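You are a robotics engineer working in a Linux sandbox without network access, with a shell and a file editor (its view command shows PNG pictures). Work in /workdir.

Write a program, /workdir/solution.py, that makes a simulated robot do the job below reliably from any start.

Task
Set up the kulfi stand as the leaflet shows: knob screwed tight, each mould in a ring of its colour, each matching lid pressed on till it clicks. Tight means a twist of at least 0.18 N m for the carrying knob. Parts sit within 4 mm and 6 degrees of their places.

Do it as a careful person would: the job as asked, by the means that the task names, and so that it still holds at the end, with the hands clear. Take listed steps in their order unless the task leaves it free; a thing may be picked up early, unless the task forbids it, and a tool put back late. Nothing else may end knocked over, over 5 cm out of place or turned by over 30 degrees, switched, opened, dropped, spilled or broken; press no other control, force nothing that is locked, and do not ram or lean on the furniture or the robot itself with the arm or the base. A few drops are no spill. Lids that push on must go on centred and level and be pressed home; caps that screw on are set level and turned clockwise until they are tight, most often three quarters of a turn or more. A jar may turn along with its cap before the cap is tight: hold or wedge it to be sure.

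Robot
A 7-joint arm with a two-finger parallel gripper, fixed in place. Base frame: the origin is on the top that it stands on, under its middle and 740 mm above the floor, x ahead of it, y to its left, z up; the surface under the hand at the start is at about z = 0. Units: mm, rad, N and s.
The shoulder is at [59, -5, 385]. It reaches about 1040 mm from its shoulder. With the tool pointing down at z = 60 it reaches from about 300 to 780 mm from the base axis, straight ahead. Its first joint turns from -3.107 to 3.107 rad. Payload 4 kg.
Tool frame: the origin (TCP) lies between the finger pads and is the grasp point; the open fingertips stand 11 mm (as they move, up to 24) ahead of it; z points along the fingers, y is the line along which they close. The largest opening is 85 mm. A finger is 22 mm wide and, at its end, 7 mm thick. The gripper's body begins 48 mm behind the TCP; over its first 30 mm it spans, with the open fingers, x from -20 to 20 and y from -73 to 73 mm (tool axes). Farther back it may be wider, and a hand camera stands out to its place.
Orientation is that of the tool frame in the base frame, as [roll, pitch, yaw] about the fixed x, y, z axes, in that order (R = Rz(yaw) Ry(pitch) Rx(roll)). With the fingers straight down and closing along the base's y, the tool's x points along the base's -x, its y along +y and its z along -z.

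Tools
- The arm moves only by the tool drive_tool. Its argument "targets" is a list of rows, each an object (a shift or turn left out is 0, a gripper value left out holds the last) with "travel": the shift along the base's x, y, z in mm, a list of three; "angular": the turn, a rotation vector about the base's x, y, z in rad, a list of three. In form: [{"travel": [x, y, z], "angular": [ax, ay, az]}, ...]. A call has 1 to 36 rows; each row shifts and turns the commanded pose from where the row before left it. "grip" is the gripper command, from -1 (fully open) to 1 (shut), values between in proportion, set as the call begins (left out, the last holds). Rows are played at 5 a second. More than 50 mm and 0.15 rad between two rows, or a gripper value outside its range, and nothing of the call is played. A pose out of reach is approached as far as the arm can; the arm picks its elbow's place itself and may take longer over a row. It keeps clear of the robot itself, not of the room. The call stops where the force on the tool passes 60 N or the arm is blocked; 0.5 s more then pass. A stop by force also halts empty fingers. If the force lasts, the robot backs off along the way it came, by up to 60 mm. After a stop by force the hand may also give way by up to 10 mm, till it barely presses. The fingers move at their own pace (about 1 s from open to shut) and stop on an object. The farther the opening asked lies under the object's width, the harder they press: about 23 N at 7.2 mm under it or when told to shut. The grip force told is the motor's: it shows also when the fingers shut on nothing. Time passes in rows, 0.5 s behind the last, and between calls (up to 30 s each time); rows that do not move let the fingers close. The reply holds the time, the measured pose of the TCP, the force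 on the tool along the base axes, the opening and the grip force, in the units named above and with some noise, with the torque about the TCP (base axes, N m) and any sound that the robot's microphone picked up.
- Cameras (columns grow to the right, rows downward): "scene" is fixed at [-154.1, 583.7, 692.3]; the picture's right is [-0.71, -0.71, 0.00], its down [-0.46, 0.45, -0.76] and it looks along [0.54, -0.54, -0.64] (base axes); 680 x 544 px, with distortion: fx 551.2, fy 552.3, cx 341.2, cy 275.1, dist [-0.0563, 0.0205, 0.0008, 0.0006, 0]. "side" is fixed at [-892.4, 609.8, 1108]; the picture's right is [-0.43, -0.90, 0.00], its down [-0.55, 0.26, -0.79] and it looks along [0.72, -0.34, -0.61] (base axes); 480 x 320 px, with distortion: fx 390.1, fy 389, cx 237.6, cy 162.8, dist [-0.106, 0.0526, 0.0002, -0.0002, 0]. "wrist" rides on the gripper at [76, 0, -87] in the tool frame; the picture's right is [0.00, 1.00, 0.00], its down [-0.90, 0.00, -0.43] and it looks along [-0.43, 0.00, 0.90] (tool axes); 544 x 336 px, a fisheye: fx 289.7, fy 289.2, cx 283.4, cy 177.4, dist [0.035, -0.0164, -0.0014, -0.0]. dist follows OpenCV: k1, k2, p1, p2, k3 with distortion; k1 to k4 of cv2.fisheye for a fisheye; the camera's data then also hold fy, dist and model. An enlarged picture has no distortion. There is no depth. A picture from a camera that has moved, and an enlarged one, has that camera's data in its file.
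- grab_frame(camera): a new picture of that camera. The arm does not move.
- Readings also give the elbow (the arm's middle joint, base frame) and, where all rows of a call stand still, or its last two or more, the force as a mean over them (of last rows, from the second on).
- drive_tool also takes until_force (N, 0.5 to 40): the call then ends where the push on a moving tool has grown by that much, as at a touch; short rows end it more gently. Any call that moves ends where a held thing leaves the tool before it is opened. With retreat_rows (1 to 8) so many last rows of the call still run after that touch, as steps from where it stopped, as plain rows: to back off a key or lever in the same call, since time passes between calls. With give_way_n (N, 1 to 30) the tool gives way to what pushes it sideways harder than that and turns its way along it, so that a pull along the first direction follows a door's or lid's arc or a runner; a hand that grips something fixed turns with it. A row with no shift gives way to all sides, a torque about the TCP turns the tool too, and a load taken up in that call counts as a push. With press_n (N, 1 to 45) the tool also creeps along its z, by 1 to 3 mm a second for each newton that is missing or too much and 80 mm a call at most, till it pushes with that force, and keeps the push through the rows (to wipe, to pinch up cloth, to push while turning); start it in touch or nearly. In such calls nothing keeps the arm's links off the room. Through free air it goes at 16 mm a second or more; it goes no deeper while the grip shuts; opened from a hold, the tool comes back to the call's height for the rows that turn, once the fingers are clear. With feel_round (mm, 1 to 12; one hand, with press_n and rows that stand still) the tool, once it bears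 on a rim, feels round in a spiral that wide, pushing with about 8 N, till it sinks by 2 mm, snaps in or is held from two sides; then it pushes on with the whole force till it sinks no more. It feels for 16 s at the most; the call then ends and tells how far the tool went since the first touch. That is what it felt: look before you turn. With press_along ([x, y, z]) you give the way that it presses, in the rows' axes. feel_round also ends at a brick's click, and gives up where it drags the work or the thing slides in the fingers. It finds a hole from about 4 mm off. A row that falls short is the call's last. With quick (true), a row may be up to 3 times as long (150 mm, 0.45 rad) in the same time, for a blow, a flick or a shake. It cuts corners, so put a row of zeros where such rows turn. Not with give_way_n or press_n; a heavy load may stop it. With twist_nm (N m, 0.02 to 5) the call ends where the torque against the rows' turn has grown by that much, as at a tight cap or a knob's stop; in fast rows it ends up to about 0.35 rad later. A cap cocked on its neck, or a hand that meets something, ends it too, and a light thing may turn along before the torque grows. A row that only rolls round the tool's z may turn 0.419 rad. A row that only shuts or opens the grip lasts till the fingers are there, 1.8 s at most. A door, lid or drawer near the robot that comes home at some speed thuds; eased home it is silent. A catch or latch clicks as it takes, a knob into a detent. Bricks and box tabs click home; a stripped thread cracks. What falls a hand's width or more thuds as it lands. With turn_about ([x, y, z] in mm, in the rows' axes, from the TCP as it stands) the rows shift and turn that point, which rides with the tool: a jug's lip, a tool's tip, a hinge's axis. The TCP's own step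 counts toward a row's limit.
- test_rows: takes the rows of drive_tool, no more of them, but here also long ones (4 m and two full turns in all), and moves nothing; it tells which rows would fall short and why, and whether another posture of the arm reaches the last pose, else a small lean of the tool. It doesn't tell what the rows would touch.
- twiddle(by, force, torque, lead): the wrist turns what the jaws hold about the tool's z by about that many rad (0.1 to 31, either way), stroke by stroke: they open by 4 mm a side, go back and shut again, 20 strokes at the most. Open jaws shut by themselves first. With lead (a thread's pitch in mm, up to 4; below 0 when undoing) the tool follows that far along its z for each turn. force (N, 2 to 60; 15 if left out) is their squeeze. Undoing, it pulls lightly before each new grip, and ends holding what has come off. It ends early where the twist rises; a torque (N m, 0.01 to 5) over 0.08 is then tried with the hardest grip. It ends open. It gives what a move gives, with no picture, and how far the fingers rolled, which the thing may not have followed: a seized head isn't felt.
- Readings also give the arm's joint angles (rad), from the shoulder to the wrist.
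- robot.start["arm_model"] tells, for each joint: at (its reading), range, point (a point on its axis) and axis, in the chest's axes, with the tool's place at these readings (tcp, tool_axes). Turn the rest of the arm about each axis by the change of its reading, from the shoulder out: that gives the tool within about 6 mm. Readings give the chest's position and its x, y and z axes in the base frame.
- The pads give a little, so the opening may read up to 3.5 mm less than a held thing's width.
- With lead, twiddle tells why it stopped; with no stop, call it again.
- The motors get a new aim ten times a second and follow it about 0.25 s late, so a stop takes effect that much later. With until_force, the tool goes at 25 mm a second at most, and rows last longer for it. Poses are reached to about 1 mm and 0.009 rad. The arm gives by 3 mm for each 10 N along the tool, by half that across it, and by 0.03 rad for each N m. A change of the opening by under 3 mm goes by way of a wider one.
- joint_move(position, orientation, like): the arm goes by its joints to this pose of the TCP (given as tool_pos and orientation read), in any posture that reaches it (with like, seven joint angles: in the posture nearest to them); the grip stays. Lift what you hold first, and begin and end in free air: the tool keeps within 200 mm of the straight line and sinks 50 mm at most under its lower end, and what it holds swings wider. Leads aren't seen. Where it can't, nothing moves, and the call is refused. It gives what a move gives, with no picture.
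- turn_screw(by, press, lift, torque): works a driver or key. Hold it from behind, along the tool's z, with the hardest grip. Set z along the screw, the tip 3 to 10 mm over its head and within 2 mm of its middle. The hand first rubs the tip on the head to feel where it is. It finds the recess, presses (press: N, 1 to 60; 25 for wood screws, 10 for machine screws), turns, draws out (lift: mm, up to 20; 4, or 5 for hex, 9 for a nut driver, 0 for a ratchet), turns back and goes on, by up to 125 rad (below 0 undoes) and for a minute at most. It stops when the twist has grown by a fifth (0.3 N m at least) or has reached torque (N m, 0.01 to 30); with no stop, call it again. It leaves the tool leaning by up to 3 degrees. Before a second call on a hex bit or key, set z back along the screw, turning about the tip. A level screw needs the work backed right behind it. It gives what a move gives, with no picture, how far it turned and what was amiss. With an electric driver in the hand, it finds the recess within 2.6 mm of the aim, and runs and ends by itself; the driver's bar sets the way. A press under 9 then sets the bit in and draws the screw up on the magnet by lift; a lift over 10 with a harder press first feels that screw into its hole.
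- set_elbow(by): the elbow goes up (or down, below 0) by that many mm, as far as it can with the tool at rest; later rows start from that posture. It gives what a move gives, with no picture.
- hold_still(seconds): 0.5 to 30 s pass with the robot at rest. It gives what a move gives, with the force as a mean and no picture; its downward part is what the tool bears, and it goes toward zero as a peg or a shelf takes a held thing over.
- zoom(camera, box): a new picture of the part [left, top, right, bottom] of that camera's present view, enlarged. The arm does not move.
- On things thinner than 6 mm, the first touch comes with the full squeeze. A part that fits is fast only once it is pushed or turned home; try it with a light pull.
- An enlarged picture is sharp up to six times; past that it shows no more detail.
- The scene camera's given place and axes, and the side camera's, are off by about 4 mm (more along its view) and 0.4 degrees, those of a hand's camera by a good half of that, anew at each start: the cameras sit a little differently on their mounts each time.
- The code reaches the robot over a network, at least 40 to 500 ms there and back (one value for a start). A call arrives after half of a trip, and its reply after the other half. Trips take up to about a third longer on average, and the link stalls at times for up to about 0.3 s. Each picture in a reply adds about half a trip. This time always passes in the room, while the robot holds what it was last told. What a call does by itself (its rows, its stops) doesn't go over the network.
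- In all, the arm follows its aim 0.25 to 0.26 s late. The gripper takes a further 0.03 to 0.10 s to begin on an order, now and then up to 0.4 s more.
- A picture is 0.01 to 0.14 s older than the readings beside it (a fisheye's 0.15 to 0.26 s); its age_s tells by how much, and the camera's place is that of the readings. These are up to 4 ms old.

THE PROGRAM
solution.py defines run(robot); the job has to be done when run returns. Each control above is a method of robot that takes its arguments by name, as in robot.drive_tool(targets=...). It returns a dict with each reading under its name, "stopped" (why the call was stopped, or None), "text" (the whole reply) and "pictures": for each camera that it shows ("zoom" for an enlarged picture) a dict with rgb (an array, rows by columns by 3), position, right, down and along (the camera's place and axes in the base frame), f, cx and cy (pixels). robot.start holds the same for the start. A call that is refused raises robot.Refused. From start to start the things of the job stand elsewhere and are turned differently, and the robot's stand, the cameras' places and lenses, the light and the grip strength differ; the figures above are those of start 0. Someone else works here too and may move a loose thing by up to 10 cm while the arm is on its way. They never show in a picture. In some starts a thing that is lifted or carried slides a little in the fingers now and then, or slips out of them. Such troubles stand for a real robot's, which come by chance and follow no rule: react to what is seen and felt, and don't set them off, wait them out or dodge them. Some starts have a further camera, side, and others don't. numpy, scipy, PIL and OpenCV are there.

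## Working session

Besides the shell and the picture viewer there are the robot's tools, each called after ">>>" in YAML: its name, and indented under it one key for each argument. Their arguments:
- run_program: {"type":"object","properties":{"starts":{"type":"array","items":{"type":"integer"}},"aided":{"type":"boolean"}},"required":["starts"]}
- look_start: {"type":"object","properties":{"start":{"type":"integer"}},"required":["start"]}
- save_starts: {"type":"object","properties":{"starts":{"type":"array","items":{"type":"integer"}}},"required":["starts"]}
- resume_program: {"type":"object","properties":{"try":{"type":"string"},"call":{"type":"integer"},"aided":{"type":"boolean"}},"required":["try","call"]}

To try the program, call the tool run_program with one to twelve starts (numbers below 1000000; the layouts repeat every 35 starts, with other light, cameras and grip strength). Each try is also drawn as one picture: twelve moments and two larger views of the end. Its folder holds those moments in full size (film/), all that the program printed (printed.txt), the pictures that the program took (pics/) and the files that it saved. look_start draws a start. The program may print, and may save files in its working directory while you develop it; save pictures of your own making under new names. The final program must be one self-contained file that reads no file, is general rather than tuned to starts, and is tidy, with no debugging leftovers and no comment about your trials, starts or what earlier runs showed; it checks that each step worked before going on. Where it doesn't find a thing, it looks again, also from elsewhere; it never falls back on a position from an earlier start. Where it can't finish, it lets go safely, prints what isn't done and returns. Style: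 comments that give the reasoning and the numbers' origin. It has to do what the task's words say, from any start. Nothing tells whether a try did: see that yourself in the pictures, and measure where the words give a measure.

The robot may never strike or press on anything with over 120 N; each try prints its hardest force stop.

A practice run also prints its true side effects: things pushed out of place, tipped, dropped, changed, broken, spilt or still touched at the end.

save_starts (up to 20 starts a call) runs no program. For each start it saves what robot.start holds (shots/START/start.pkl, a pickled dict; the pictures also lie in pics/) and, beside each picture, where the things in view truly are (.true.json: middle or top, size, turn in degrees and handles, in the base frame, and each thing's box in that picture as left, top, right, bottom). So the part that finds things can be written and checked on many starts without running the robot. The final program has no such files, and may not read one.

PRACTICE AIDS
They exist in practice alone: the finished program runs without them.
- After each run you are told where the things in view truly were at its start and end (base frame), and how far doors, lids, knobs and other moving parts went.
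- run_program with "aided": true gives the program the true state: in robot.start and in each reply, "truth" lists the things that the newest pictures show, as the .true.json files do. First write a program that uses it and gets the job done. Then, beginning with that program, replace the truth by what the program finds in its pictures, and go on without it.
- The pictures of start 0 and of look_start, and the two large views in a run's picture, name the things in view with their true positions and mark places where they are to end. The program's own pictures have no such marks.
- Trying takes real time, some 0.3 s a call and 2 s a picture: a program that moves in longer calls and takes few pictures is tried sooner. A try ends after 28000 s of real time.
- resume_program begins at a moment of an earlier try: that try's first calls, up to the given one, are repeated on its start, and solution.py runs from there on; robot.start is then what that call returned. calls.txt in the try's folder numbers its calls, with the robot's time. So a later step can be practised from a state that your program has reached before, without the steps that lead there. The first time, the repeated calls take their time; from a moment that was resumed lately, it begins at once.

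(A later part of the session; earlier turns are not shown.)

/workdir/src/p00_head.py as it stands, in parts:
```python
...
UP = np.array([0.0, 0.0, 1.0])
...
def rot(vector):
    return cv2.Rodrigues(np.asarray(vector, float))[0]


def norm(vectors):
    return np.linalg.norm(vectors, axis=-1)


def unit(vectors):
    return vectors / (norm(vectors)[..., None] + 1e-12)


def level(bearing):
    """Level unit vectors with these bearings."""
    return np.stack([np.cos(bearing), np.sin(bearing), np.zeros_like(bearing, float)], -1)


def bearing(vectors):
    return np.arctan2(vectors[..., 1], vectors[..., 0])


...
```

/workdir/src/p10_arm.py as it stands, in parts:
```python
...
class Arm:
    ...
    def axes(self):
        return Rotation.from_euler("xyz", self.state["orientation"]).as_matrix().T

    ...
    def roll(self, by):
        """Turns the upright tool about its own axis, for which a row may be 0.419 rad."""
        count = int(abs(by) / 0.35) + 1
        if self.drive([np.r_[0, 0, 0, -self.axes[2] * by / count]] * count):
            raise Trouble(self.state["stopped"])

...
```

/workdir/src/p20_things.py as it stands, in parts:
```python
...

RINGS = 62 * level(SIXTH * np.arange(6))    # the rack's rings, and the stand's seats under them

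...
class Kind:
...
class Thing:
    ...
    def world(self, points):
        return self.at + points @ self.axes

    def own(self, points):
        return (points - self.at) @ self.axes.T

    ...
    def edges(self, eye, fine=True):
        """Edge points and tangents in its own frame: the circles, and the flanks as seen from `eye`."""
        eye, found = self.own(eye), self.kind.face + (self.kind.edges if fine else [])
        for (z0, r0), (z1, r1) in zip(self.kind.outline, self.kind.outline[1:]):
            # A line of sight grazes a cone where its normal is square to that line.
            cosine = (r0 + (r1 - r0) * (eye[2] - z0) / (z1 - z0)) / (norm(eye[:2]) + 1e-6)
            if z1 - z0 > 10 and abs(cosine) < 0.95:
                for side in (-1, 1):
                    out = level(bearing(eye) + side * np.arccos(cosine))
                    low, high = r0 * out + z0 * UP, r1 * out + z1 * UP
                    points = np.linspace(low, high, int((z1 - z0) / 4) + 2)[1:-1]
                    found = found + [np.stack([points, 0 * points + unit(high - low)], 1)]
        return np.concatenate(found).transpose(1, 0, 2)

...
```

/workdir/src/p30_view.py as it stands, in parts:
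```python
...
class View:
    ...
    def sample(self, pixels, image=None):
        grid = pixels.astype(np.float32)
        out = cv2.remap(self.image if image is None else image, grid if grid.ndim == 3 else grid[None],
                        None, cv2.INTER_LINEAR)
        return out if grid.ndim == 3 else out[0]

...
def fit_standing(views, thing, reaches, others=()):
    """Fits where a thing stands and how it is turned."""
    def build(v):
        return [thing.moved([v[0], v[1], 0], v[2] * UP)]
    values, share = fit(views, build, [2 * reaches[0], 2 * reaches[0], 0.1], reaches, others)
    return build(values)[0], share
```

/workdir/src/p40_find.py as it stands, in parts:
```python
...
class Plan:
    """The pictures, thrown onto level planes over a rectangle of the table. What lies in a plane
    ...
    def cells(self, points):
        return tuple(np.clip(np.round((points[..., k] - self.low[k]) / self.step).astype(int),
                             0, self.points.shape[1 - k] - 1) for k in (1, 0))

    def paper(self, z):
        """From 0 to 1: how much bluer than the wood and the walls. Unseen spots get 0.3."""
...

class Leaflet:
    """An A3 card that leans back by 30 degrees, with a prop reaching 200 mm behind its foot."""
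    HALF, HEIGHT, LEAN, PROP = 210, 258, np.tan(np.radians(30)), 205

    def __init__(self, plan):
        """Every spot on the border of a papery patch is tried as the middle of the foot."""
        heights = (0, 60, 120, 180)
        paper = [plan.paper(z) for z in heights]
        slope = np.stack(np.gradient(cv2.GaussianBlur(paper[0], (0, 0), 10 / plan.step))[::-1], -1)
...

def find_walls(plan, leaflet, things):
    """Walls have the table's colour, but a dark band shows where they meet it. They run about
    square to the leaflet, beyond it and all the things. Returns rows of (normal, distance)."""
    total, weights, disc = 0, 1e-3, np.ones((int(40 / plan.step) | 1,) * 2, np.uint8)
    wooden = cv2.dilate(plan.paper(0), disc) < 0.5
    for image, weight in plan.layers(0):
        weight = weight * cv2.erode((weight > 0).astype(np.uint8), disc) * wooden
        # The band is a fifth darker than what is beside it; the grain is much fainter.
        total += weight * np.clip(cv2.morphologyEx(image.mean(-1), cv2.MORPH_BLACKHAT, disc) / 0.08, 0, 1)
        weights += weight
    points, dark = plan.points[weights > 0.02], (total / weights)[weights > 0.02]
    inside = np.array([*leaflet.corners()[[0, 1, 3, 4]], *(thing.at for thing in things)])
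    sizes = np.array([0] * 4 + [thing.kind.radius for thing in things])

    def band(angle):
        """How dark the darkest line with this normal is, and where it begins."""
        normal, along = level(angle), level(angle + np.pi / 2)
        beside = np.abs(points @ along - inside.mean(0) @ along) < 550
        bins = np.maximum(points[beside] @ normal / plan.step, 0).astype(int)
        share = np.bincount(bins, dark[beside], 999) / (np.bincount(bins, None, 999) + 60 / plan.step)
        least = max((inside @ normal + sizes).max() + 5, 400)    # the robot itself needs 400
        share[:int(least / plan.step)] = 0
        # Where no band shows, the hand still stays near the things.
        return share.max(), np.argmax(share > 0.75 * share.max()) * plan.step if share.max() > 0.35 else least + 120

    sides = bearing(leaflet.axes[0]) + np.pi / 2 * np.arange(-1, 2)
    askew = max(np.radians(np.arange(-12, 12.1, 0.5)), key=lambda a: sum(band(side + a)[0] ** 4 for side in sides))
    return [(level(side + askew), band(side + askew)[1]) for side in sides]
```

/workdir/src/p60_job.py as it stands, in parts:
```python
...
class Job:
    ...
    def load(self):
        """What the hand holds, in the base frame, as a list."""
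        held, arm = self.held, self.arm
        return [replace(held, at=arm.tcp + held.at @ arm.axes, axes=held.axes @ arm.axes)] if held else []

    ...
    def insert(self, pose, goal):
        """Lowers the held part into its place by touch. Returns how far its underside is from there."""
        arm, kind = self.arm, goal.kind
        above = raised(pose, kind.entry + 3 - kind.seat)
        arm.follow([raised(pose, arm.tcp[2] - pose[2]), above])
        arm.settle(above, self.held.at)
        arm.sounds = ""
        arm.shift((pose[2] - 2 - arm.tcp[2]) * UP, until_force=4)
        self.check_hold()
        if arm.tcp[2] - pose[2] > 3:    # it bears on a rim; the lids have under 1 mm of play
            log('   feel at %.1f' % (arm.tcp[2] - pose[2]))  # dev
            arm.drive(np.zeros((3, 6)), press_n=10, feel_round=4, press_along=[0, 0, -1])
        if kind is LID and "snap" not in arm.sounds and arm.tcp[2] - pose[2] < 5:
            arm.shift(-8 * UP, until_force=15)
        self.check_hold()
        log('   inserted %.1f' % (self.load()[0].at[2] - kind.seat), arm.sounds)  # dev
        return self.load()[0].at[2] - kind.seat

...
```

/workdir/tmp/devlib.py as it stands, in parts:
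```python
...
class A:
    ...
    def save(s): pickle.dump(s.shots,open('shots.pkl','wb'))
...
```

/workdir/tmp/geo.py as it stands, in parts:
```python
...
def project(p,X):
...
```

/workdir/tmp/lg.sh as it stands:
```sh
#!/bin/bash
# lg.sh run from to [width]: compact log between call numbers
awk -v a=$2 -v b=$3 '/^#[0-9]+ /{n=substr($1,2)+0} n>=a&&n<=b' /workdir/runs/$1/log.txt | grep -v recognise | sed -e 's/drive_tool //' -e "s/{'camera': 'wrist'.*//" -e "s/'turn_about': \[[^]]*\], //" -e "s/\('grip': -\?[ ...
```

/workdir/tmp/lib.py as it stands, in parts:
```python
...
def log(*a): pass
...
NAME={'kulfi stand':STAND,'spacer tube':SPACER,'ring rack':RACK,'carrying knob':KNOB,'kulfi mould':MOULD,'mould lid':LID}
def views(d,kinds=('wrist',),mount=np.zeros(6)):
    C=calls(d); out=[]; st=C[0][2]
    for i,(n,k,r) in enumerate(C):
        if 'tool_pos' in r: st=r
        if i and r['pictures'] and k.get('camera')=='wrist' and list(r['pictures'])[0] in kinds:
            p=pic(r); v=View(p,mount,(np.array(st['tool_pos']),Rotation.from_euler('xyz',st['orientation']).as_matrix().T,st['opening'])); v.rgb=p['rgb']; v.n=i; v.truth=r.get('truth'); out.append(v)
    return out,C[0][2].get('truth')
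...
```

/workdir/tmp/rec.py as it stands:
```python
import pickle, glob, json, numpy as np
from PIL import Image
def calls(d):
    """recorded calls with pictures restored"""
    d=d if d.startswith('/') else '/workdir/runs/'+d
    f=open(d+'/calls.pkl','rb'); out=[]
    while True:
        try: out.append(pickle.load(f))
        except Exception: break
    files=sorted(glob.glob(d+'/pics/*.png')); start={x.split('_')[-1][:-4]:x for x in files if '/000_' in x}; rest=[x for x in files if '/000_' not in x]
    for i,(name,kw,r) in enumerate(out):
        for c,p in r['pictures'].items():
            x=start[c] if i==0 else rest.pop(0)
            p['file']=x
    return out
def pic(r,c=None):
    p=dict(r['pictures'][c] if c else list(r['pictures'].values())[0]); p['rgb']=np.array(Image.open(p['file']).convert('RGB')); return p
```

```bash
cd /workdir; for r in runs/017_* runs/020_*; do echo $r $(grep -a '^.*leaflet' $r/log.txt | head -1) $(grep -a 'found' $r/log.txt | head -3); done; cat shots/13/pics/*scene*.true.json | head -c 2500
```

```text
runs/017_start14 leaflet [576 184 0] 45.739782059059614 1.8006045619684055 stand [460.95 -23.87 0. ] found 17 15 [(np.float64(-45.0), np.int64(736)), (np.float64(45.0), np.int64(736)), (np.float64(135.0), 520)]
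runs/017_start16
runs/017_start2 leaflet [528 228 0] 44.88895589300688 2.075906751618493 stand [419.13 -56.12 0. ] found 16 15 [(np.float64(-45.0), np.int64(684)), (np.float64(45.0), np.int64(740)), (np.float64(135.0), 520)]
runs/017_start8 leaflet [492 192 0] 43.74617372811952 2.119196991670481 stand [396.02 -48.99 0. ] found 17 15 [(np.float64(-45.0), np.int64(688)), (np.float64(45.0), np.int64(696)), (np.float64(135.0), np.int64(400))]
runs/020_start0 leaflet [420 320 0] 46.58640037889179 1.938947763786519 stand [360. 58.52 0. ] found 17 15 [(np.float64(-45.0), np.int64(584)), (np.float64(45.0), np.int64(744)), (np.float64(135.0), 520)]
runs/020_start10 leaflet [112 432 0] 89.55800099142088 1.8293990133508897 stand [217.75 183.79 0. ] found 15 15 [(np.float64(1.0), np.int64(588)), (np.float64(91.0), np.int64(632)), (np.float64(-179.0), 520)]
runs/020_start13 leaflet [ 76 -360 0] -134.90909797811162 1.6457579309412345 stand [346.64 -64.8 0. ] found 16 15 [(np.float64(135.0), 520), (np.float64(-135.0), 520), (np.float64(-45.0), np.int64(684))]
runs/020_start16 leaflet [540 192 0] 48.55265451618934 1.9145596012633685 stand [473.07 -34.72 0. ] found 16 15 [(np.float64(-45.0), np.int64(732)), (np.float64(45.0), np.int64(740)), (np.float64(135.0), np.int64(400))]
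runs/020_start22 leaflet [604 152 0] 45.667340316287415 2.104592850590851 stand [505.02 -87.17 0. ] found 19 15 [(np.float64(-45.0), np.int64(792)), (np.float64(45.0), np.int64(740)), (np.float64(135.0), 520)]
runs/020_start3 leaflet [488 232 0] 44.78863015608048 2.0263216117971083 stand [ 331.49 -117.68 0. ] found 23 15 [(np.float64(-45.0), np.int64(684)), (np.float64(45.0), np.int64(740)), (np.float64(135.0), 520)]
runs/020_start32 leaflet [504 184 0] 45.64781664507892 2.0077852594419374 stand [307.99 -88.36 0. ] found 15 15 [(np.float64(-45.0), np.int64(684)), (np.float64(45.0), np.int64(696)), (np.float64(135.0), 520)]
runs/020_start8 leaflet [496 188 0] 45.62359544531721 2.072633544959248 stand [395.92 -48.96 0. ] found 20 15 [(np.float64(-45.0), np.int64(688)), (np.float64(45.0), np.int64(688)), (np.float64(135.0), np.int64(400))]
{"time_s": 0.0, "things": [{"name": "kulfi stand", "centre": [345.0, -69.0, 44.0], "size": [169.0, 170.0, 87.0], "yaw": -35.0, "tilt": 0, "foot_top_z": [0.0, 87.0], "box": [334, 302, 443, 385]}, {"name": "spacer tube", "centre": [154.0, -141.0, 18.0], "size": [24.0, 24.0, 36.0], "yaw": 170.0, "tilt": 0, "foot_top_z": [0.0, 36.0], "box": [512, 350, 530, 378]}, {"name": "ring rack", "centre": [248.0, 175.0, 15.0], "size": [174.0, 157.0, 30.0], "yaw": 16.0, "tilt": 0, "foot_top_z": [0.0, 30.0], "box": [280, 428, 411, 547]}, {"name": "kulfi mould", "centre": [810.0, -43.0, 40.0], "size": [40.0, 40.0, 80.0], "yaw": 114.0, "tilt": 0, "foot_top_z": [0.0, 80.0], "box": [156, 204, 181, 244]}, {"name": "kulfi mould", "centre": [374.0, -453.0, 40.0], "size": [40.0, 40.0, 80.0], "yaw": 165.0, "tilt": 0, "foot_top_z": [0.0, 80.0], "box": [480, 188, 504, 232]}, {"name": "kulfi mould", "centre": [450.0, 94.0, 40.0], "size": [40.0, 40.0, 80.0], "yaw": 140.0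, "tilt": 0, "foot_top_z": [0.0, 80.0], "box": [250, 328, 279, 383]}, {"name": "kulfi mould", "centre": [204.0, -252.0, 40.0], "size": [40.0, 40.0, 80.0], "yaw": -36.0, "tilt": 0, "foot_top_z": [0.0, 80.0], "box": [514, 273, 543, 325]}, {"name": "kulfi mould", "centre": [571.0, -58.0, 40.0], "size": [40.0, 40.0, 80.0], "yaw": -112.0, "tilt": 0, "foot_top_z": [0.0, 80.0], "box": [260, 248, 285, 297]}, {"name": "kulfi mould", "centre": [617.0, -112.0, 40.0], "size": [40.0, 40.0, 80.0], "yaw": -28.0, "tilt": 0, "foot_top_z": [0.0, 80.0], "box": [261, 224, 285, 252]}, {"name": "carrying knob", "centre": [537.0, -163.0, 29.0], "size": [30.0, 30.0, 57.0], "yaw": -158.0, "tilt": 0, "foot_top_z": [0.0, 57.0], "box": [319, 239, 337, 273]}, {"name": "mould lid", "centre": [717.0, -51.0, 7.0], "size": [46.0, 46.0, 13.0], "yaw": -40.0, "tilt": 0, "foot_top_z": [0.0, 13.0], "box": [198, 249, 225, 271]}, {"name": "mould lid", "centre": [539.0, -256.0, 7.0], "size": [46.0, 46.0, 13.0], "yaw": -78.0, "tilt": 0, "foot_top_z": [0.0, 13.0], "box": [346, 233, 371, 253]}, {"name": "mould lid", "centre": [644.0, -212.0, 7.0], "size": [46.0, 46.0, 13.0], "yaw": 169.0, "tilt": 0, "foot_top_z": [0.0, 13.0], "box": [287, 224, 312, 243]}, {"name": "mould lid", "centre": [469.0, -377.0, 7.0], "size": [46.0, 46.0, 13.0], "yaw": -59.0, "tilt": 0, "foot_top_z": [0.0, 13.0], "box": [412, 217, 437, 236]}, {"name": "mould lid", "centre": [418.0, -204.0, 7.0], "size": [46.0, 46.0, 13.0], "yaw": -36.0, "tilt": 0, "foot_top_z": [0.0, 13.0], "box": [383, 27
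```

```bash
cd /workdir; cat tmp/tile.py; cat > tmp/a1.py <<'E'
from lib import *
from PIL import Image
import sys
V,T=views(sys.argv[1])
V=V[:9]
room=Plan(V,(-400,-1000),(1200,1000),4)
L=Leaflet(room); print(L.at,np.degrees(bearing(L.axes[0])),L.score)
ims=[v.rgb for v in V]
top=np.vstack([np.hstack(ims[i:i+3]) for i in (0,3,6)])
pp=[cv2.cvtColor((room.paper(z)*255).astype(np.uint8),cv2.COLOR_GRAY2RGB)[::-1] for z in (0,60,120,180)]
bot=np.hstack(pp); bot=np.pad(bot,((0,0),(0,top.shape[1]-bot.shape[1]),(0,0)))
Image.fromarray(np.vstack([top,bot])).save('/workdir/tmp/a.png')
E
cd tmp; python3 a1.py 020_start13
```

```text
import sys, numpy as np, cv2
from PIL import Image
def tile(files,out,cols=3,scale=1.0,label=True,gain=1.0):
    ims=[]
    for f in files:
        im=np.array(Image.open(f).convert('RGB')) if isinstance(f,str) else f.copy()
        if gain!=1: im=np.clip(im*gain,0,255).astype(np.uint8)
        if scale!=1: im=cv2.resize(im,None,fx=scale,fy=scale,interpolation=cv2.INTER_AREA if scale<1 else cv2.INTER_CUBIC)
        if label and isinstance(f,str): cv2.putText(im,f.split('/')[-1][:-4],(3,14),0,0.5,(255,0,0),1)
        ims.append(im)
    h=max(i.shape[0] for i in ims); w=max(i.shape[1] for i in ims)
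    cols=min(cols,len(ims)); rows=(len(ims)+cols-1)//cols
    M=np.zeros((rows*h,cols*w,3),np.uint8)
    for k,i in enumerate(ims): M[k//cols*h:k//cols*h+i.shape[0],k%cols*w:k%cols*w+i.shape[1]]=i
    Image.fromarray(M).save(out)
if __name__=='__main__':
    tile(sys.argv[4:],sys.argv[1],int(sys.argv[2]),float(sys.argv[3]))
[  76 -360    0] -134.90909797811162 1.6457579309412345
```

View /workdir/tmp/a.png

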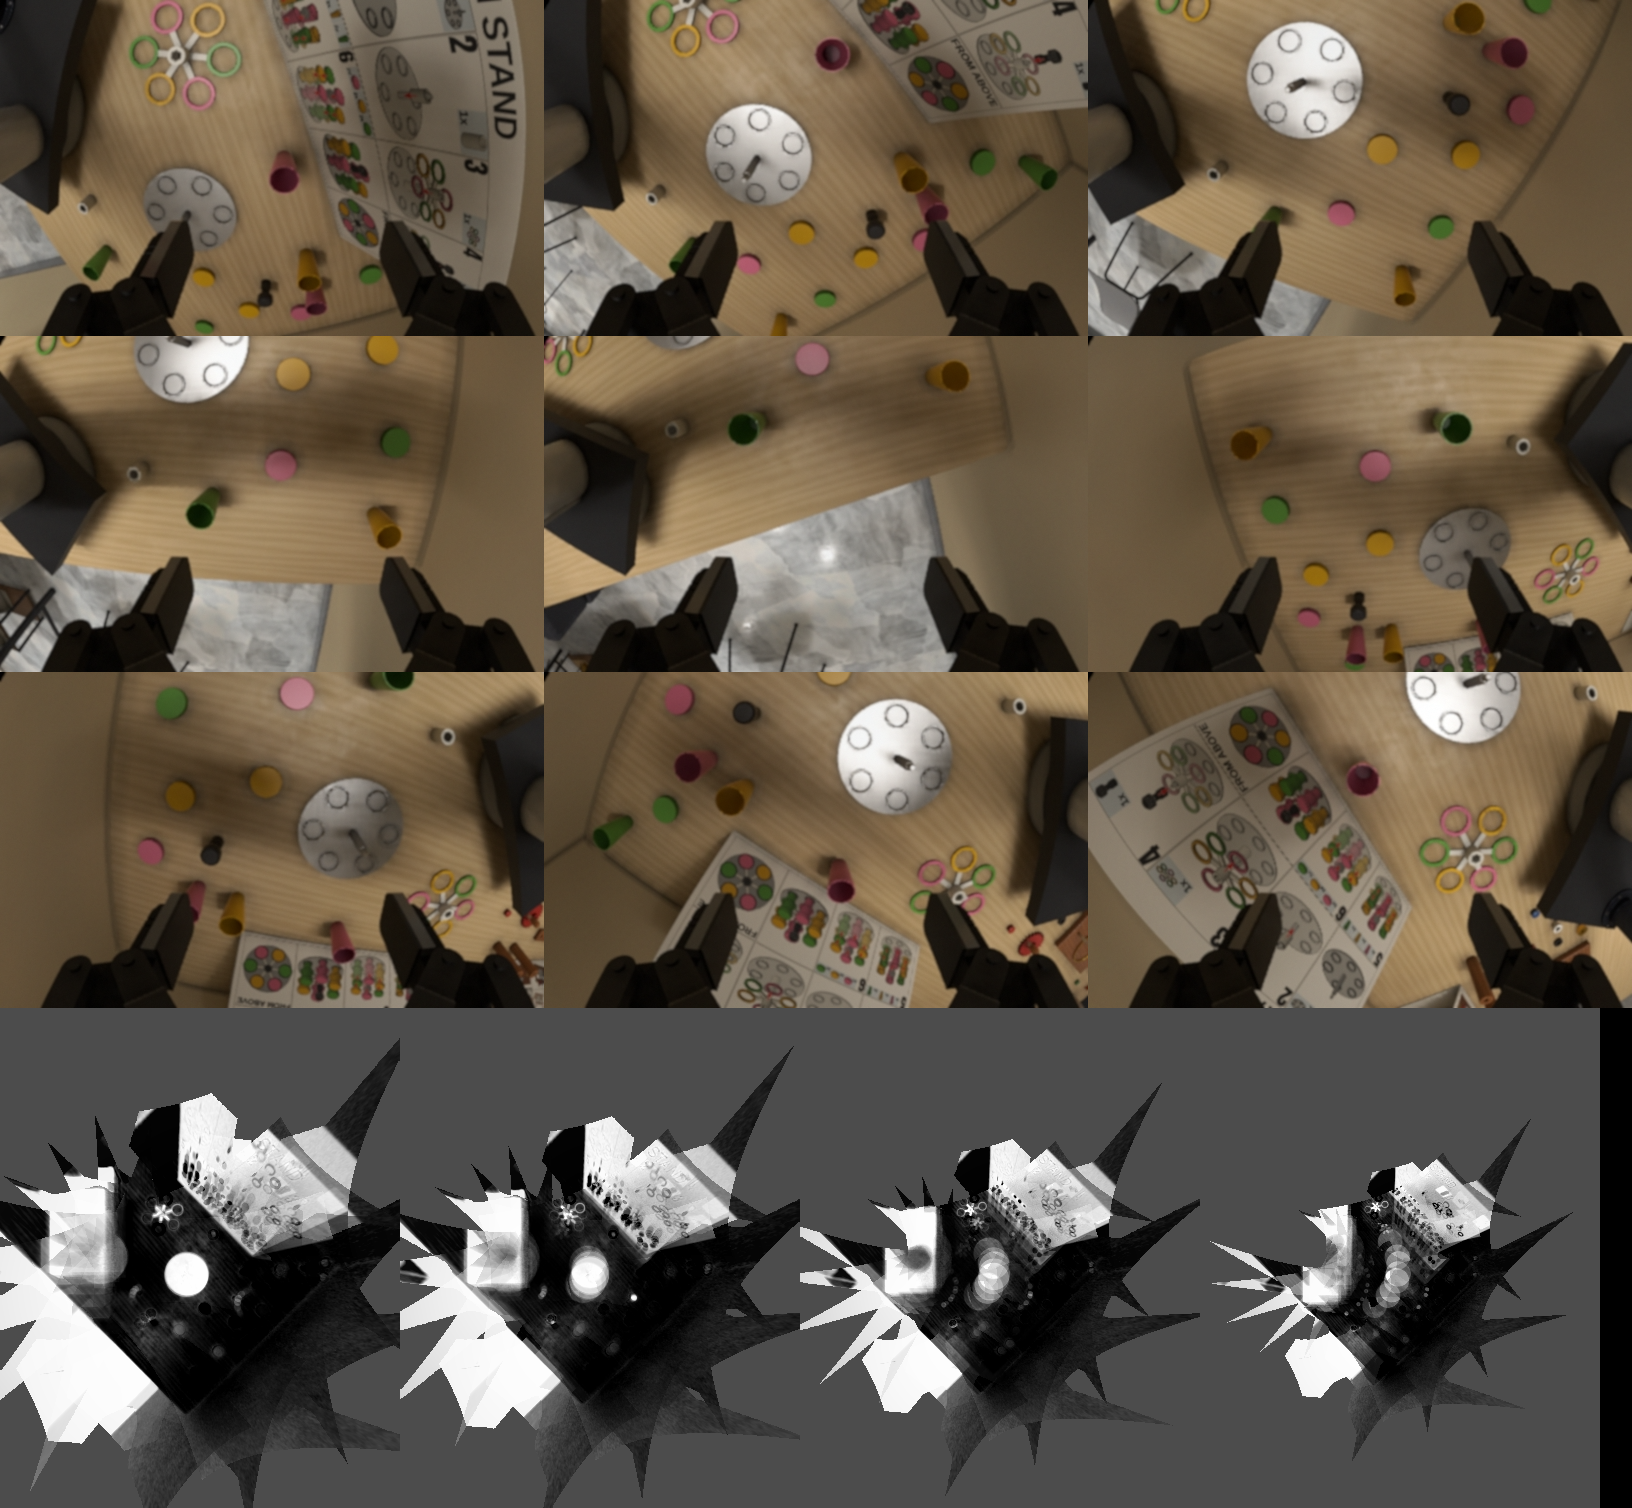

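```bash
cd /workdir; cat > tmp/a2.py <<'E'
from lib import *
import json
for s in range(35):
    st=pickle.load(open(f'/workdir/shots/{s}/start.pkl','rb'))
    T={}
    for f in glob.glob(f'/workdir/shots/{s}/pics/*.true.json'):
        for t in json.load(open(f))['things']: T[(t['name'],tuple(t['centre']))]=t
    g=lambda n:[np.array(k[1][:2]).astype(int) for k in T if k[0]==n]
    print(s,np.round(st['joint angles'],1),np.array(st['tool_pos']).astype(int),'stand',*g('kulfi stand'),'rack',*g('ring rack'),'knob',*g('carrying knob'),len(T),set(k[0] for k in T)-set(NAME))
E
cd tmp; python3 a2.py; cd ..; tmp/lg.sh 020_start10 55 80 170
```

```text
0 [-0.2  0.6 -0.8  1.6  0.5  1.2  2.4] [508 133 302] stand [361  56] rack [166 212] knob [315 351] 16 set()
1 [ 0.3  0.6  0.8  1.5 -0.4  1.3 -2.5] [ 531 -114  342] stand [425 -35] rack [263 133] knob [443 218] 16 set()
2 [-0.8  0.6 -1.4  1.7  0.6  1.4  2.5] [459  18 359] stand [420 -58] rack [226 110] knob [321 276] 16 set()
3 [-0.6  0.5  0.2  1.4 -0.1  1.3 -2.4] [ 441 -317  351] stand [ 332 -115] rack [347 187] knob [475  54] 16 set()
4 [-0.9  0.6  0.1  1.5 -0.1  1.1 -2.2] [ 366 -401  272] stand [ 432 -156] rack [294  25] knob [383 105] 16 set()
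5 [ 0.1  0.6 -0.6  1.4  0.3  1.2  2.4] [498 229 322] stand [396  21] rack [207 176] knob [538  57] 16 set()
6 [-0.9  0.3  0.1  1.6 -0.   1.2 -2.1] [ 289 -341  372] stand [391 -97] rack [280 111] knob [504  33] 16 set()
7 [-1.1  0.5  0.1  1.6 -0.1  1.  -1.9] [ 249 -446  276] stand [432 -85] rack [313  96] knob [ 304 -195] 16 set()
8 [ 0.1  0.5  0.8  1.6 -0.3  1.2 -2.4] [ 478 -171  338] stand [396 -50] rack [234 119] knob [423 125] 16 set()
9 [ 0.2  0.7 -0.5  1.4  0.3  1.1  2.4] [520 252 269] stand [446 -62] rack [255 106] knob [446 157] 16 set()
10 [-0.6  0.8 -1.1  1.6  0.8  1.2  2.5] [533  10 269] stand [217 184] rack [ -9 262] knob [ 22 383] 16 set()
11 [-0.6  0.5  0.3  1.4 -0.1  1.3 -2.3] [ 435 -324  371] stand [443 -78] rack [286 105] knob [533  10] 16 set()
12 [ 0.2  0.5  0.8  1.4 -0.4  1.3 -2.5] [ 530 -119  358] stand [465 295] rack [239 261] knob [202 407] 16 set()
13 [ 0.   0.6 -0.7  1.4  0.4  1.3  2.4] [515 199 334] stand [345 -69] rack [248 175] knob [ 537 -163] 16 set()
14 [-0.1  0.7  0.6  1.4 -0.4  1.2 -2.4] [ 558 -227  267] stand [465 -23] rack [335 177] knob [ 378 -127] 16 set()
15 [ 0.   0.7 -0.6  1.4  0.4  1.2  2.4] [539 192 281] stand [363 302] rack [120 287] knob [398 446] 16 set()
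16 [ 2.1 -0.7  1.5  1.8  0.7  1.5  2.5] [439 -32 369] stand [475 -37] rack [276 106] knob [577  37] 16 set()
17 [ 0.1  0.5 -0.6  1.6  0.3  1.1  2.4] [466 207 305] stand [490 -62] rack [253  84] knob [716 -56] 16 set()
18 [ 0.2  0.8 -0.5  1.2  0.4  1.2  2.4] [571 255 276] stand [396  21] rack [248 190] knob [309 304] 16 set()
19 [-0.2  0.5  0.5  1.4 -0.2  1.3 -2.4] [ 492 -230  359] stand [470 -64] rack [316 121] knob [581  43] 16 set()
20 [-0.9  0.6  0.1  1.5 -0.   1.  -2.2] [ 369 -398  265] stand [492 -86] rack [376 139] knob [581  77] 16 set()
21 [-0.7  0.7 -1.3  1.6  0.7  1.4  2.4] [507  23 345] stand [514 -73] rack [318 115] knob [675 -34] 16 set()
22 [-0.8  0.5  0.1  1.4 -0.   1.2 -2.3] [ 402 -365  329] stand [502 -85] rack [368 121] knob [ 667 -272] 16 set()
23 [ 0.3  0.5  0.9  1.7 -0.4  1.2 -2.4] [ 474 -123  317] stand [ 296 -244] rack [298  87] knob [ 448 -174] 16 set()
24 [-0.8  0.5  0.1  1.5 -0.   1.1 -2.3] [ 388 -379  306] stand [453 -59] rack [268  78] knob [502 158] 16 set()
25 [-0.3  0.4 -0.8  1.7  0.3  1.2  2.5] [447 123 349] stand [432 -85] rack [308 142] knob [508  75] 16 set()
26 [-0.4  0.6  0.3  1.6 -0.2  1.  -2.3] [ 455 -279  271] stand [500 -90] rack [408 158] knob [691 -76] 16 set()
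27 [-1.   0.3  0.1  1.6 -0.   1.2 -2.1] [ 290 -356  368] stand [ 441 -160] rack [315  78] knob [516  21] 16 set()
28 [-0.8  0.3  0.1  1.8 -0.   1.  -2.3] [ 331 -289  306] stand [404 -47] rack [303 157] knob [ 519 -129] 16 set()
29 [-0.3  0.4  0.4  1.8 -0.2  1.  -2.4] [ 404 -221  295] stand [375 -71] rack [209 116] knob [462  17] 16 set()
30 [-0.5  0.7 -1.   1.5  0.6  1.3  2.6] [542  36 324] stand [503 -82] rack [314  81] knob [462 192] 16 set()
31 [-0.4  0.4  0.3  1.6 -0.1  1.1 -2.4] [ 408 -259  336] stand [467 -50] rack [235  68] knob [485 116] 16 set()
32 [ 0.7  0.5 -0.1  1.4  0.1  1.2  2.3] [408 368 323] stand [311 -92] rack [228 229] knob [433 112] 16 set()
33 [-0.4  0.5  0.4  1.4 -0.2  1.3 -2.4] [ 455 -296  357] stand [432 -85] rack [262 106] knob [ 638 -147] 16 set()
34 [-1.6  0.6  0.1  1.4 -0.1  1.1 -1.4] [   3 -529  269] stand [ 293 -263] rack [295  -3] knob [ 215 -421] 16 set()
#55 {until_force: 6, n: 2, d: [0.2, -0.2, -25.3]} t 99.8 [-8.5, 265.9, 35.8] F [0.0, 0.5, 0.3] Mz -0.01 w 43.8  
#56 {grip: 1.0, n: 1, } t 101.0 [-8.4, 265.9, 36.0] F [-0.2, 0.7, -0.1] Mz -0.01 w 25.9  
#57 {n: 6, d: [19.1, 46.2, 18.0]} t 102.9 [12.9, 311.6, 53.1] F [0.3, -0.2, -0.8] Mz -0.01 w 25.9  
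place rack [215.03 185.35  43.  ] merit 22.8 [215.35 187.83  79.     1.41  -0.12]
TROUBLE there is no clear way
```

```bash
cd /workdir; grep -ah -o "'[^']*leant[^}]*}" runs/*/log.txt | sort | uniq -c | head; grep -ah -o "'heard': '[^']*'" runs/0{17,20}*/log.txt | sort | uniq -c; echo; grep -ah 'fitted' runs/020_start{0,16}/log.txt runs/017_start2/log.txt | awk '{k=$2; if($3=="mould"||$3=="lid"||$3=="knob"||$3=="spacer")k=$3; for(i=1;i<=NF;i++) if($i=="err") s[k]=s[k]" "$(i-1)} END{for(k in s) print k, s[k]}'; grep -ah '   stand' runs/020_start{0,16}/log.txt runs/017_start2/log.txt | awk '{for(i=1;i<=NF;i++) if($i=="truth") printf "%s ", $(i-1)}'; echo; grep -ah '   held' runs/020_start{0,16}/log.txt runs/017_start2/log.txt | awk '{for(i=1;i<=NF;i++) if($i=="err") printf "%s ", $(i-1)}'; echo; grep -ah 'inserted\|feel at' runs/020_start*/log.txt runs/017_start2/log.txt | tr -s ' \n' ' ' | sed 's/inserted/|/g'
```

```text
      1 'the forearm leant on something, up to 156 N': '', 'hardest press of base, trunk or arm so far': '155 N', 'stops so far': 1, 'stopped in row 7': 'the arm was blocked (forearm on something outside); the commanded pose is now the measured one'}
      1 'the forearm leant on something, up to 48 N': '', 'hardest press of base, trunk or arm so far': '43 N', 'stops so far': 1, 'stopped in row 10': 'the arm was blocked (forearm on something outside); the commanded pose is now the measured one'}
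      1 'the forearm leant on something, up to 65 N': '', 'hardest press of base, trunk or arm so far': '62 N', 'stops so far': 1, 'stopped in row 7': 'the arm was blocked (forearm on something outside); the commanded pose is now the measured one'}
      1 'the forearm leant on something, up to 69 N': '', 'hardest press of base, trunk or arm so far': '69 N', 'stops so far': 1, 'stopped in row 8': 'the arm was blocked (forearm on something outside); the commanded pose is now the measured one'}
      1 'the forearm leant on something, up to 8 N': '', 'hardest press of base, trunk or arm so far': '62 N', 'stops so far': 1}
      1 'the wrist leant on something, up to 10 N': ''}
      1 'the wrist leant on something, up to 50 N': '', 'stops so far': 1, 'stopped in row 12': 'the arm was blocked (hand on something outside); the commanded pose is now the measured one'}
      1 'the wrist leant on something, up to 9 N': '', 'stops so far': 1}
      1 'the wrist leant on something, up to 9 N': ''}
     33 'heard': 'snap'

spacer  0.93 0.96 0.93
lid  0.86 0.85 0.56 0.85 0.91 0.93 0.86 0.82 0.89 0.88 0.92 0.93 0.79 0.83 0.88 0.91 0.89 0.98
mould  0.70 0.71 0.82 0.81 0.77 0.77 0.80 0.80 0.87 0.88 0.74 0.58 0.61 0.80 0.70 0.72 0.97 0.80 0.79 0.79 0.71 0.71 0.80 0.80 0.82 0.81 0.81 0.81 0.93 0.93 0.86 0.65 0.91 0.57 0.91 0.81 0.84 0.87 0.78 0.81 0.86 0.66 0.67 0.66 0.64 0.75 0.62 0.55 0.56 0.63 0.60 0.78 0.66 0.68 0.00
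knob  0.92 0.95 0.95
rack  0.85 0.90 0.93
0.64 0.87 0.77 0.82 0.89 0.79 0.84 0.57 0.71 0.68 0.70 0.66 0.62 0.66 0.62 0.67 0.69 0.65 0.68 0.60 0.65 0.64 0.62 0.63 0.60 0.61 0.60 0.62 0.60 0.65 0.62 0.60 0.58 0.61 0.62 0.47 0.58 0.58 0.60 0.87 0.15 0.74 0.89 0.79 0.56 0.65 0.56 0.60 0.68 0.68 0.63 0.73 0.63 0.68 0.63 0.73 0.70 0.69 0.70 0.78 0.79 0.71 0.67 0.66 0.63 0.72 0.66 0.62 0.58 0.66 0.64 0.58 0.59 0.59 0.88 0.91 0.91 0.92 0.85 0.89 0.58 0.76 0.75 0.74 0.57 0.72 0.68 0.76 0.74 0.74 0.69 0.73 0.68 0.67 0.67 0.68 0.71 0.65 0.61 0.60 0.70 0.67 0.71 0.59 0.62 0.61 0.67 0.64 0.67 0.65 0.59 0.57 0.58 0.56 0.63 0.61 
0.85 0.71 0.94 0.72 0.76 0.71 0.78 0.81 0.80 0.98 0.98 0.84 1.00 0.86 0.71 0.77 0.79 0.71 0.99 0.92 0.76 0.89 0.80 0.83 0.84 0.82 0.98 0.94 0.71 0.91 0.86 0.84 0.89 0.94 0.72 0.79 0.87 0.85 0.88 0.78 0.91 0.93 1.00 1.00 0.98 0.98 0.98 1.00 0.98 0.98 0.98 0.96 0.96 0.98 0.89 
 | -0.1 | 0.4 | 0.7 | 0.6 | -0.1 | -0.2 | 0.0 | -0.3 | 1.3 | 0.2 snap | 0.1 snap feel at 3.0 | -1.9 snap | -1.5 snap | 0.2 snap | 0.2 snap feel at 15.5 | 0.1 feel at 47.5 | 0.1 | -2.2 | 0.6 | 0.1 | 0.3 | 1.7 | -0.2 | -0.1 | -0.8 feel at 6.8 | -3.1 snap | 0.1 snap | -2.5 snap | 0.1 snap | 0.4 snap feel at 10.9 | -0.2 | -1.5 | 0.4 | -0.0 feel at 5.4 | -0.3 | 0.1 | 0.5 | -0.2 | 0.2 | 0.2 snap feel at 9.7 | 0.2 snap | 0.0 snap feel at 10.0 | -0.0 snap | 0.0 snap feel at 10.6 | -0.2 snap feel at 65.7 | -0.2 | 0.1 | 0.2 | 0.2 | -0.0 | 0.1 | 0.2 | 0.1 feel at 3.1 | -0.1 | 0.3 snap | 0.6 snap | -0.2 snap feel at 6.9 | -3.1 snap | -0.0 snap | -0.3 feel at 46.5 | -0.1 feel at 6.9 | -1.2 | 0.1 | -0.4 | 0.1 | -0.2 | 0.2 | -0.4 | 0.1 | -0.0 snap | 0.9 snap | 0.8 snap feel at 9.2 | -0.0 snap feel at 8.7 | 0.2 snap | 0.0 | 0.2 | 0.4 | -0.2 None | -1.5 None | -0.2 None | 0.8 None | 0.7 None | -1.8 None |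 -1.6 None | -1.1 None | 1.0 None | 7.7 None | 8.0 None | 6.7 None | 5.7 None | 6.9 None | 6.9 None | 6.7 None | -1.6 snap | -1.9 snap | -1.3 snap | -1.5 snap | -1.6 snap | -0.9 snap 
```

```bash
cd /workdir; python3 - <<'E'
import re
s=open('src/p40_find.py').read()
a=s.index('class Leaflet:'); b=s.index('def find_walls')
new='''class Leaflet(Thing):
    """An A3 card that leans back by 30 degrees, with a prop reaching 200 mm behind its foot.
    Its x points back from the middle of the foot."""
    HALF, HEIGHT, LEAN, PROP = 210, 258, np.tan(np.radians(30)), 205
    CARD = np.array([(0, -HALF, 0), (0, HALF, 0), (HEIGHT * LEAN, HALF, HEIGHT), (HEIGHT * LEAN, -HALF, HEIGHT)])
    KIND = Kind("leaflet", 1, ((0, 0), (1, 0)), [line(a, b) for a, b in zip(CARD, np.roll(CARD, 1, 0))], [], 0)

    def corners(self):
        return self.world(np.concatenate([self.CARD, self.CARD[:2] + [self.PROP, 0, 0]]))

    def distance(self, points):
        back, across, z = np.moveaxis(self.own(points), -1, 0)
        front = (z * self.LEAN - back) / np.hypot(1, self.LEAN)
        return np.max([front, back - self.PROP, np.abs(across) - self.HALF, z - self.HEIGHT], 0)

    def print_seen(self, views):
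        """How much detail on its face is alike from different sides, as only a flat print's is."""
        across, z = np.meshgrid(np.arange(-200, 200, 5), np.arange(10, 150, 5))
        details = []
        for view in views:
            pixels = view.project(self.world(np.stack([z * self.LEAN, across, z], -1)))
            sharp, blurred = (cv2.GaussianBlur(view.sample(pixels), (0, 0), sigma) for sigma in (1.5, 4))
            details.append((sharp - blurred) * cv2.erode(view.sample(pixels, view.clear), np.ones((9, 9)))[..., None])
        return np.mean(np.sum(details, 0) ** 2 - np.sum(np.square(details), 0))

    def mask(self, view):
        """Blanks it out of a picture, for its drawings look like parts."""
        corners = self.corners()
        points = np.linspace(corners[:, None], corners[None], 12).reshape(-1, 3)
        points = points[(points - view.eye) @ view.axes[2] > 10]
        if len(points):
            cv2.fillConvexPoly(view.clear, cv2.convexHull(view.project(points).astype(np.int32)), 0)


def find_leaflet(plan):
    """Every spot on the border of a papery patch is tried as the middle of its foot. The table's
    own edge can look like that too, so the print decides between the best spots."""
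    heights = (0, 60, 120, 180)
    paper = [plan.paper(z) for z in heights]
    slope = np.stack(np.gradient(cv2.GaussianBlur(paper[0], (0, 0), 10 / plan.step))[::-1], -1)
    border = norm(slope) / plan.step > 0.008
    feet = plan.points[border]
    backs = bearing(slope[border])[:, None, None] + np.radians(np.arange(-9, 9.1, 1.5))[:, None]
    inner, ends = np.linspace(-1, 1, 9) * (Leaflet.HALF - 8), np.array([-1, 1]) * (Leaflet.HALF + 8)

    def mean(layer, across, back):
        points = feet[:, None, None] + level(backs + np.pi / 2) * across[:, None] + level(backs) * back
        return layer[plan.cells(points)].mean(-1)

    score = mean(paper[0], inner, 5) - mean(paper[0], inner, -7)
    for z, layer in zip(heights, paper):
        score += (mean(layer, inner, z * Leaflet.LEAN + 5) - mean(layer, ends, z * Leaflet.LEAN + 5)) / 2
    found = []
    for _ in range(5):
        best = np.unravel_index(score.argmax(), score.shape)
        leaflet = Leaflet(Leaflet.KIND, feet[best[0]], rot(backs[best][0] * UP).T)
        found.append(fit_standing(plan.views, leaflet, (12, 6, 4))[0])
        log('   leaflet?', leaflet.at, '%.1f %.2f ->' % (np.degrees(leaflet.turn), score[best]), found[-1].at, '%.1f print %.4f' % (np.degrees(found[-1].turn), found[-1].print_seen(plan.views)))  # dev
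        score[norm(feet - leaflet.at) < 120] = 0
    return max(found, key=lambda leaflet: leaflet.print_seen(plan.views))


'''
s=s[:a]+new+s[b:]
s=s.replace("leaflet.corners()[[0, 1, 3, 4]]","leaflet.corners()").replace("[0] * 4 + [thing","[0] * 6 + [thing").replace("bearing(leaflet.axes[0])","leaflet.turn")
open('src/p40_find.py','w').write(s)
s=open('src/p20_things.py').read()
s=s.replace('''RINGS = 62''','''def line(start, end):
    """Edge points about 4 mm apart, each with its tangent."""
    points = np.linspace(start, end, int(norm(end - start) / 4) + 2)[1:-1]
    return np.stack([points, 0 * points + unit(end - start)], 1)


RINGS = 62''')
s=s.replace('''                    low, high = r0 * out + z0 * UP, r1 * out + z1 * UP
                    points = np.linspace(low, high, int((z1 - z0) / 4) + 2)[1:-1]
                    found = found + [np.stack([points, 0 * points + unit(high - low)], 1)]
''','''                    found = found + [line(r0 * out + z0 * UP, r1 * out + z1 * UP)]
''')
open('src/p20_things.py','w').write(s)
E
cat > tmp/a1.py <<'E'
from lib import *
import lib
lib.log=print
for d in sys.argv[1:]:
    V,T=views(d)
    V=V[:9]
    room=Plan(V,(-400,-1000),(1200,1000),4)
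    t=time.time(); L=find_leaflet(room); print(d,L.at,np.degrees(L.turn),time.time()-t)
E
cd tmp; python3 a1.py 017_start{2,8,14} 020_start{0,10,13,16,22,3,32,8} | grep -v 'print -\?0.000'
```

```text
   leaflet? [528 228   0] 44.9 2.08 -> [534.37 224.05   0.  ] 45.1 print 0.0293
   leaflet? [560 512   0] -60.1 1.14 -> [573.94 503.61   0.  ] -63.6 print 0.0017
017_start2 [534.37 224.05   0.  ] 45.12000467654863 2.3115200996398926
   leaflet? [492 192   0] 43.7 2.12 -> [493.27 189.15   0.  ] 45.0 print 0.0804
   leaflet? [472 476   0] -41.9 1.17 -> [474.52 480.18   0.  ] -42.3 print 0.0148
   leaflet? [812 164   0] 126.1 1.03 -> [822.55 176.23   0.  ] 126.6 print 0.0047
017_start8 [493.27 189.15   0.  ] 44.99454803881412 2.255033254623413
   leaflet? [576 184   0] 45.7 1.80 -> [572.34 182.52   0.  ] 45.4 print 0.0301
   leaflet? [496 452   0] -29.8 1.31 -> [494.97 451.27   0.  ] -30.7 print 0.0097
   leaflet? [580 316   0] 37.3 1.07 -> [584.76 318.78   0.  ] 37.4 print 0.0022
017_start14 [572.34 182.52   0.  ] 45.38062637151932 1.9508781433105469
   leaflet? [420 320   0] 46.6 1.94 -> [420.28 319.15   0.  ] 46.4 print 0.0530
   leaflet? [420 632   0] -48.8 1.31 -> [423.25 634.24   0.  ] -48.5 print 0.0010
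   leaflet? [ 148 -288    0] -135.1 1.21 -> [ 143.64 -286.7     0.  ] -135.2 print -0.0014
   leaflet? [628 268   0] 77.8 1.12 -> [629.31 268.62   0.  ] 78.1 print 0.0078
020_start0 [420.28 319.15   0.  ] 46.434055115840586 1.7649168968200684
   leaflet? [112 432   0] 89.6 1.83 -> [119.24 436.6    0.  ] 89.6 print 0.0498
   leaflet? [-128  468    0] 47.9 1.25 -> [-129.71  467.77    0.  ] 48.5 print 0.0013
   leaflet? [152 564   0] 52.6 1.10 -> [150.01 564.05   0.  ] 50.5 print 0.0124
020_start10 [119.24 436.6    0.  ] 89.61253160930568 1.9258830547332764
   leaflet? [456 156   0] 45.5 1.55 -> [464.39 157.92   0.  ] 45.3 print 0.0363
020_start13 [464.39 157.92   0.  ] 45.33943259299375 1.8072128295898438
   leaflet? [540 192   0] 48.6 1.91 -> [540.15 190.95   0.  ] 49.3 print 0.0585
   leaflet? [124 636   0] 45.5 1.06 -> [124.05 635.78   0.  ] 45.3 print 0.0011
   leaflet? [484 444   0] -41.2 1.04 -> [481.77 446.13   0.  ] -41.0 print 0.0162
020_start16 [540.15 190.95   0.  ] 49.25190809709011 2.213684320449829
   leaflet? [604 152   0] 45.7 2.10 -> [603.1  156.34   0.  ] 45.3 print 0.0327
   leaflet? [560 484   0] -28.7 1.33 -> [556.43 484.34   0.  ] -29.3 print 0.0026
   leaflet? [532 336   0] 0.3 1.19 -> [534.91 339.16   0.  ] 0.4 print 0.0068
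020_start22 [603.1  156.34   0.  ] 45.25181587674964 2.3744380474090576
   leaflet? [488 232   0] 44.8 2.03 -> [489.47 230.94   0.  ] 44.7 print 0.0418
   leaflet? [608 264   0] 60.8 1.01 -> [607.86 260.31   0.  ] 61.3 print 0.0015
   leaflet? [712 136   0] 107.7 1.00 -> [712.8  135.99   0.  ] 107.5 print 0.0074
020_start3 [489.47 230.94   0.  ] 44.689188365411454 2.170111894607544
   leaflet? [504 184   0] 45.6 2.01 -> [509.01 182.15   0.  ] 45.4 print 0.0441
   leaflet? [376 464   0] -9.0 1.43 -> [375.45 466.45   0.  ] -8.5 print 0.0023
020_start32 [509.01 182.15   0.  ] 45.449900581954545 2.063485860824585
   leaflet? [496 188   0] 45.6 2.07 -> [493.29 189.15   0.  ] 45.0 print 0.0802
   leaflet? [472 480   0] -42.7 1.17 -> [475.87 482.66   0.  ] -42.1 print 0.0140
   leaflet? [812 164   0] 126.3 1.01 -> [821.88 176.07   0.  ] 126.9 print 0.0048
020_start8 [493.29 189.15   0.  ] 45.007040717071135 2.278287649154663
```

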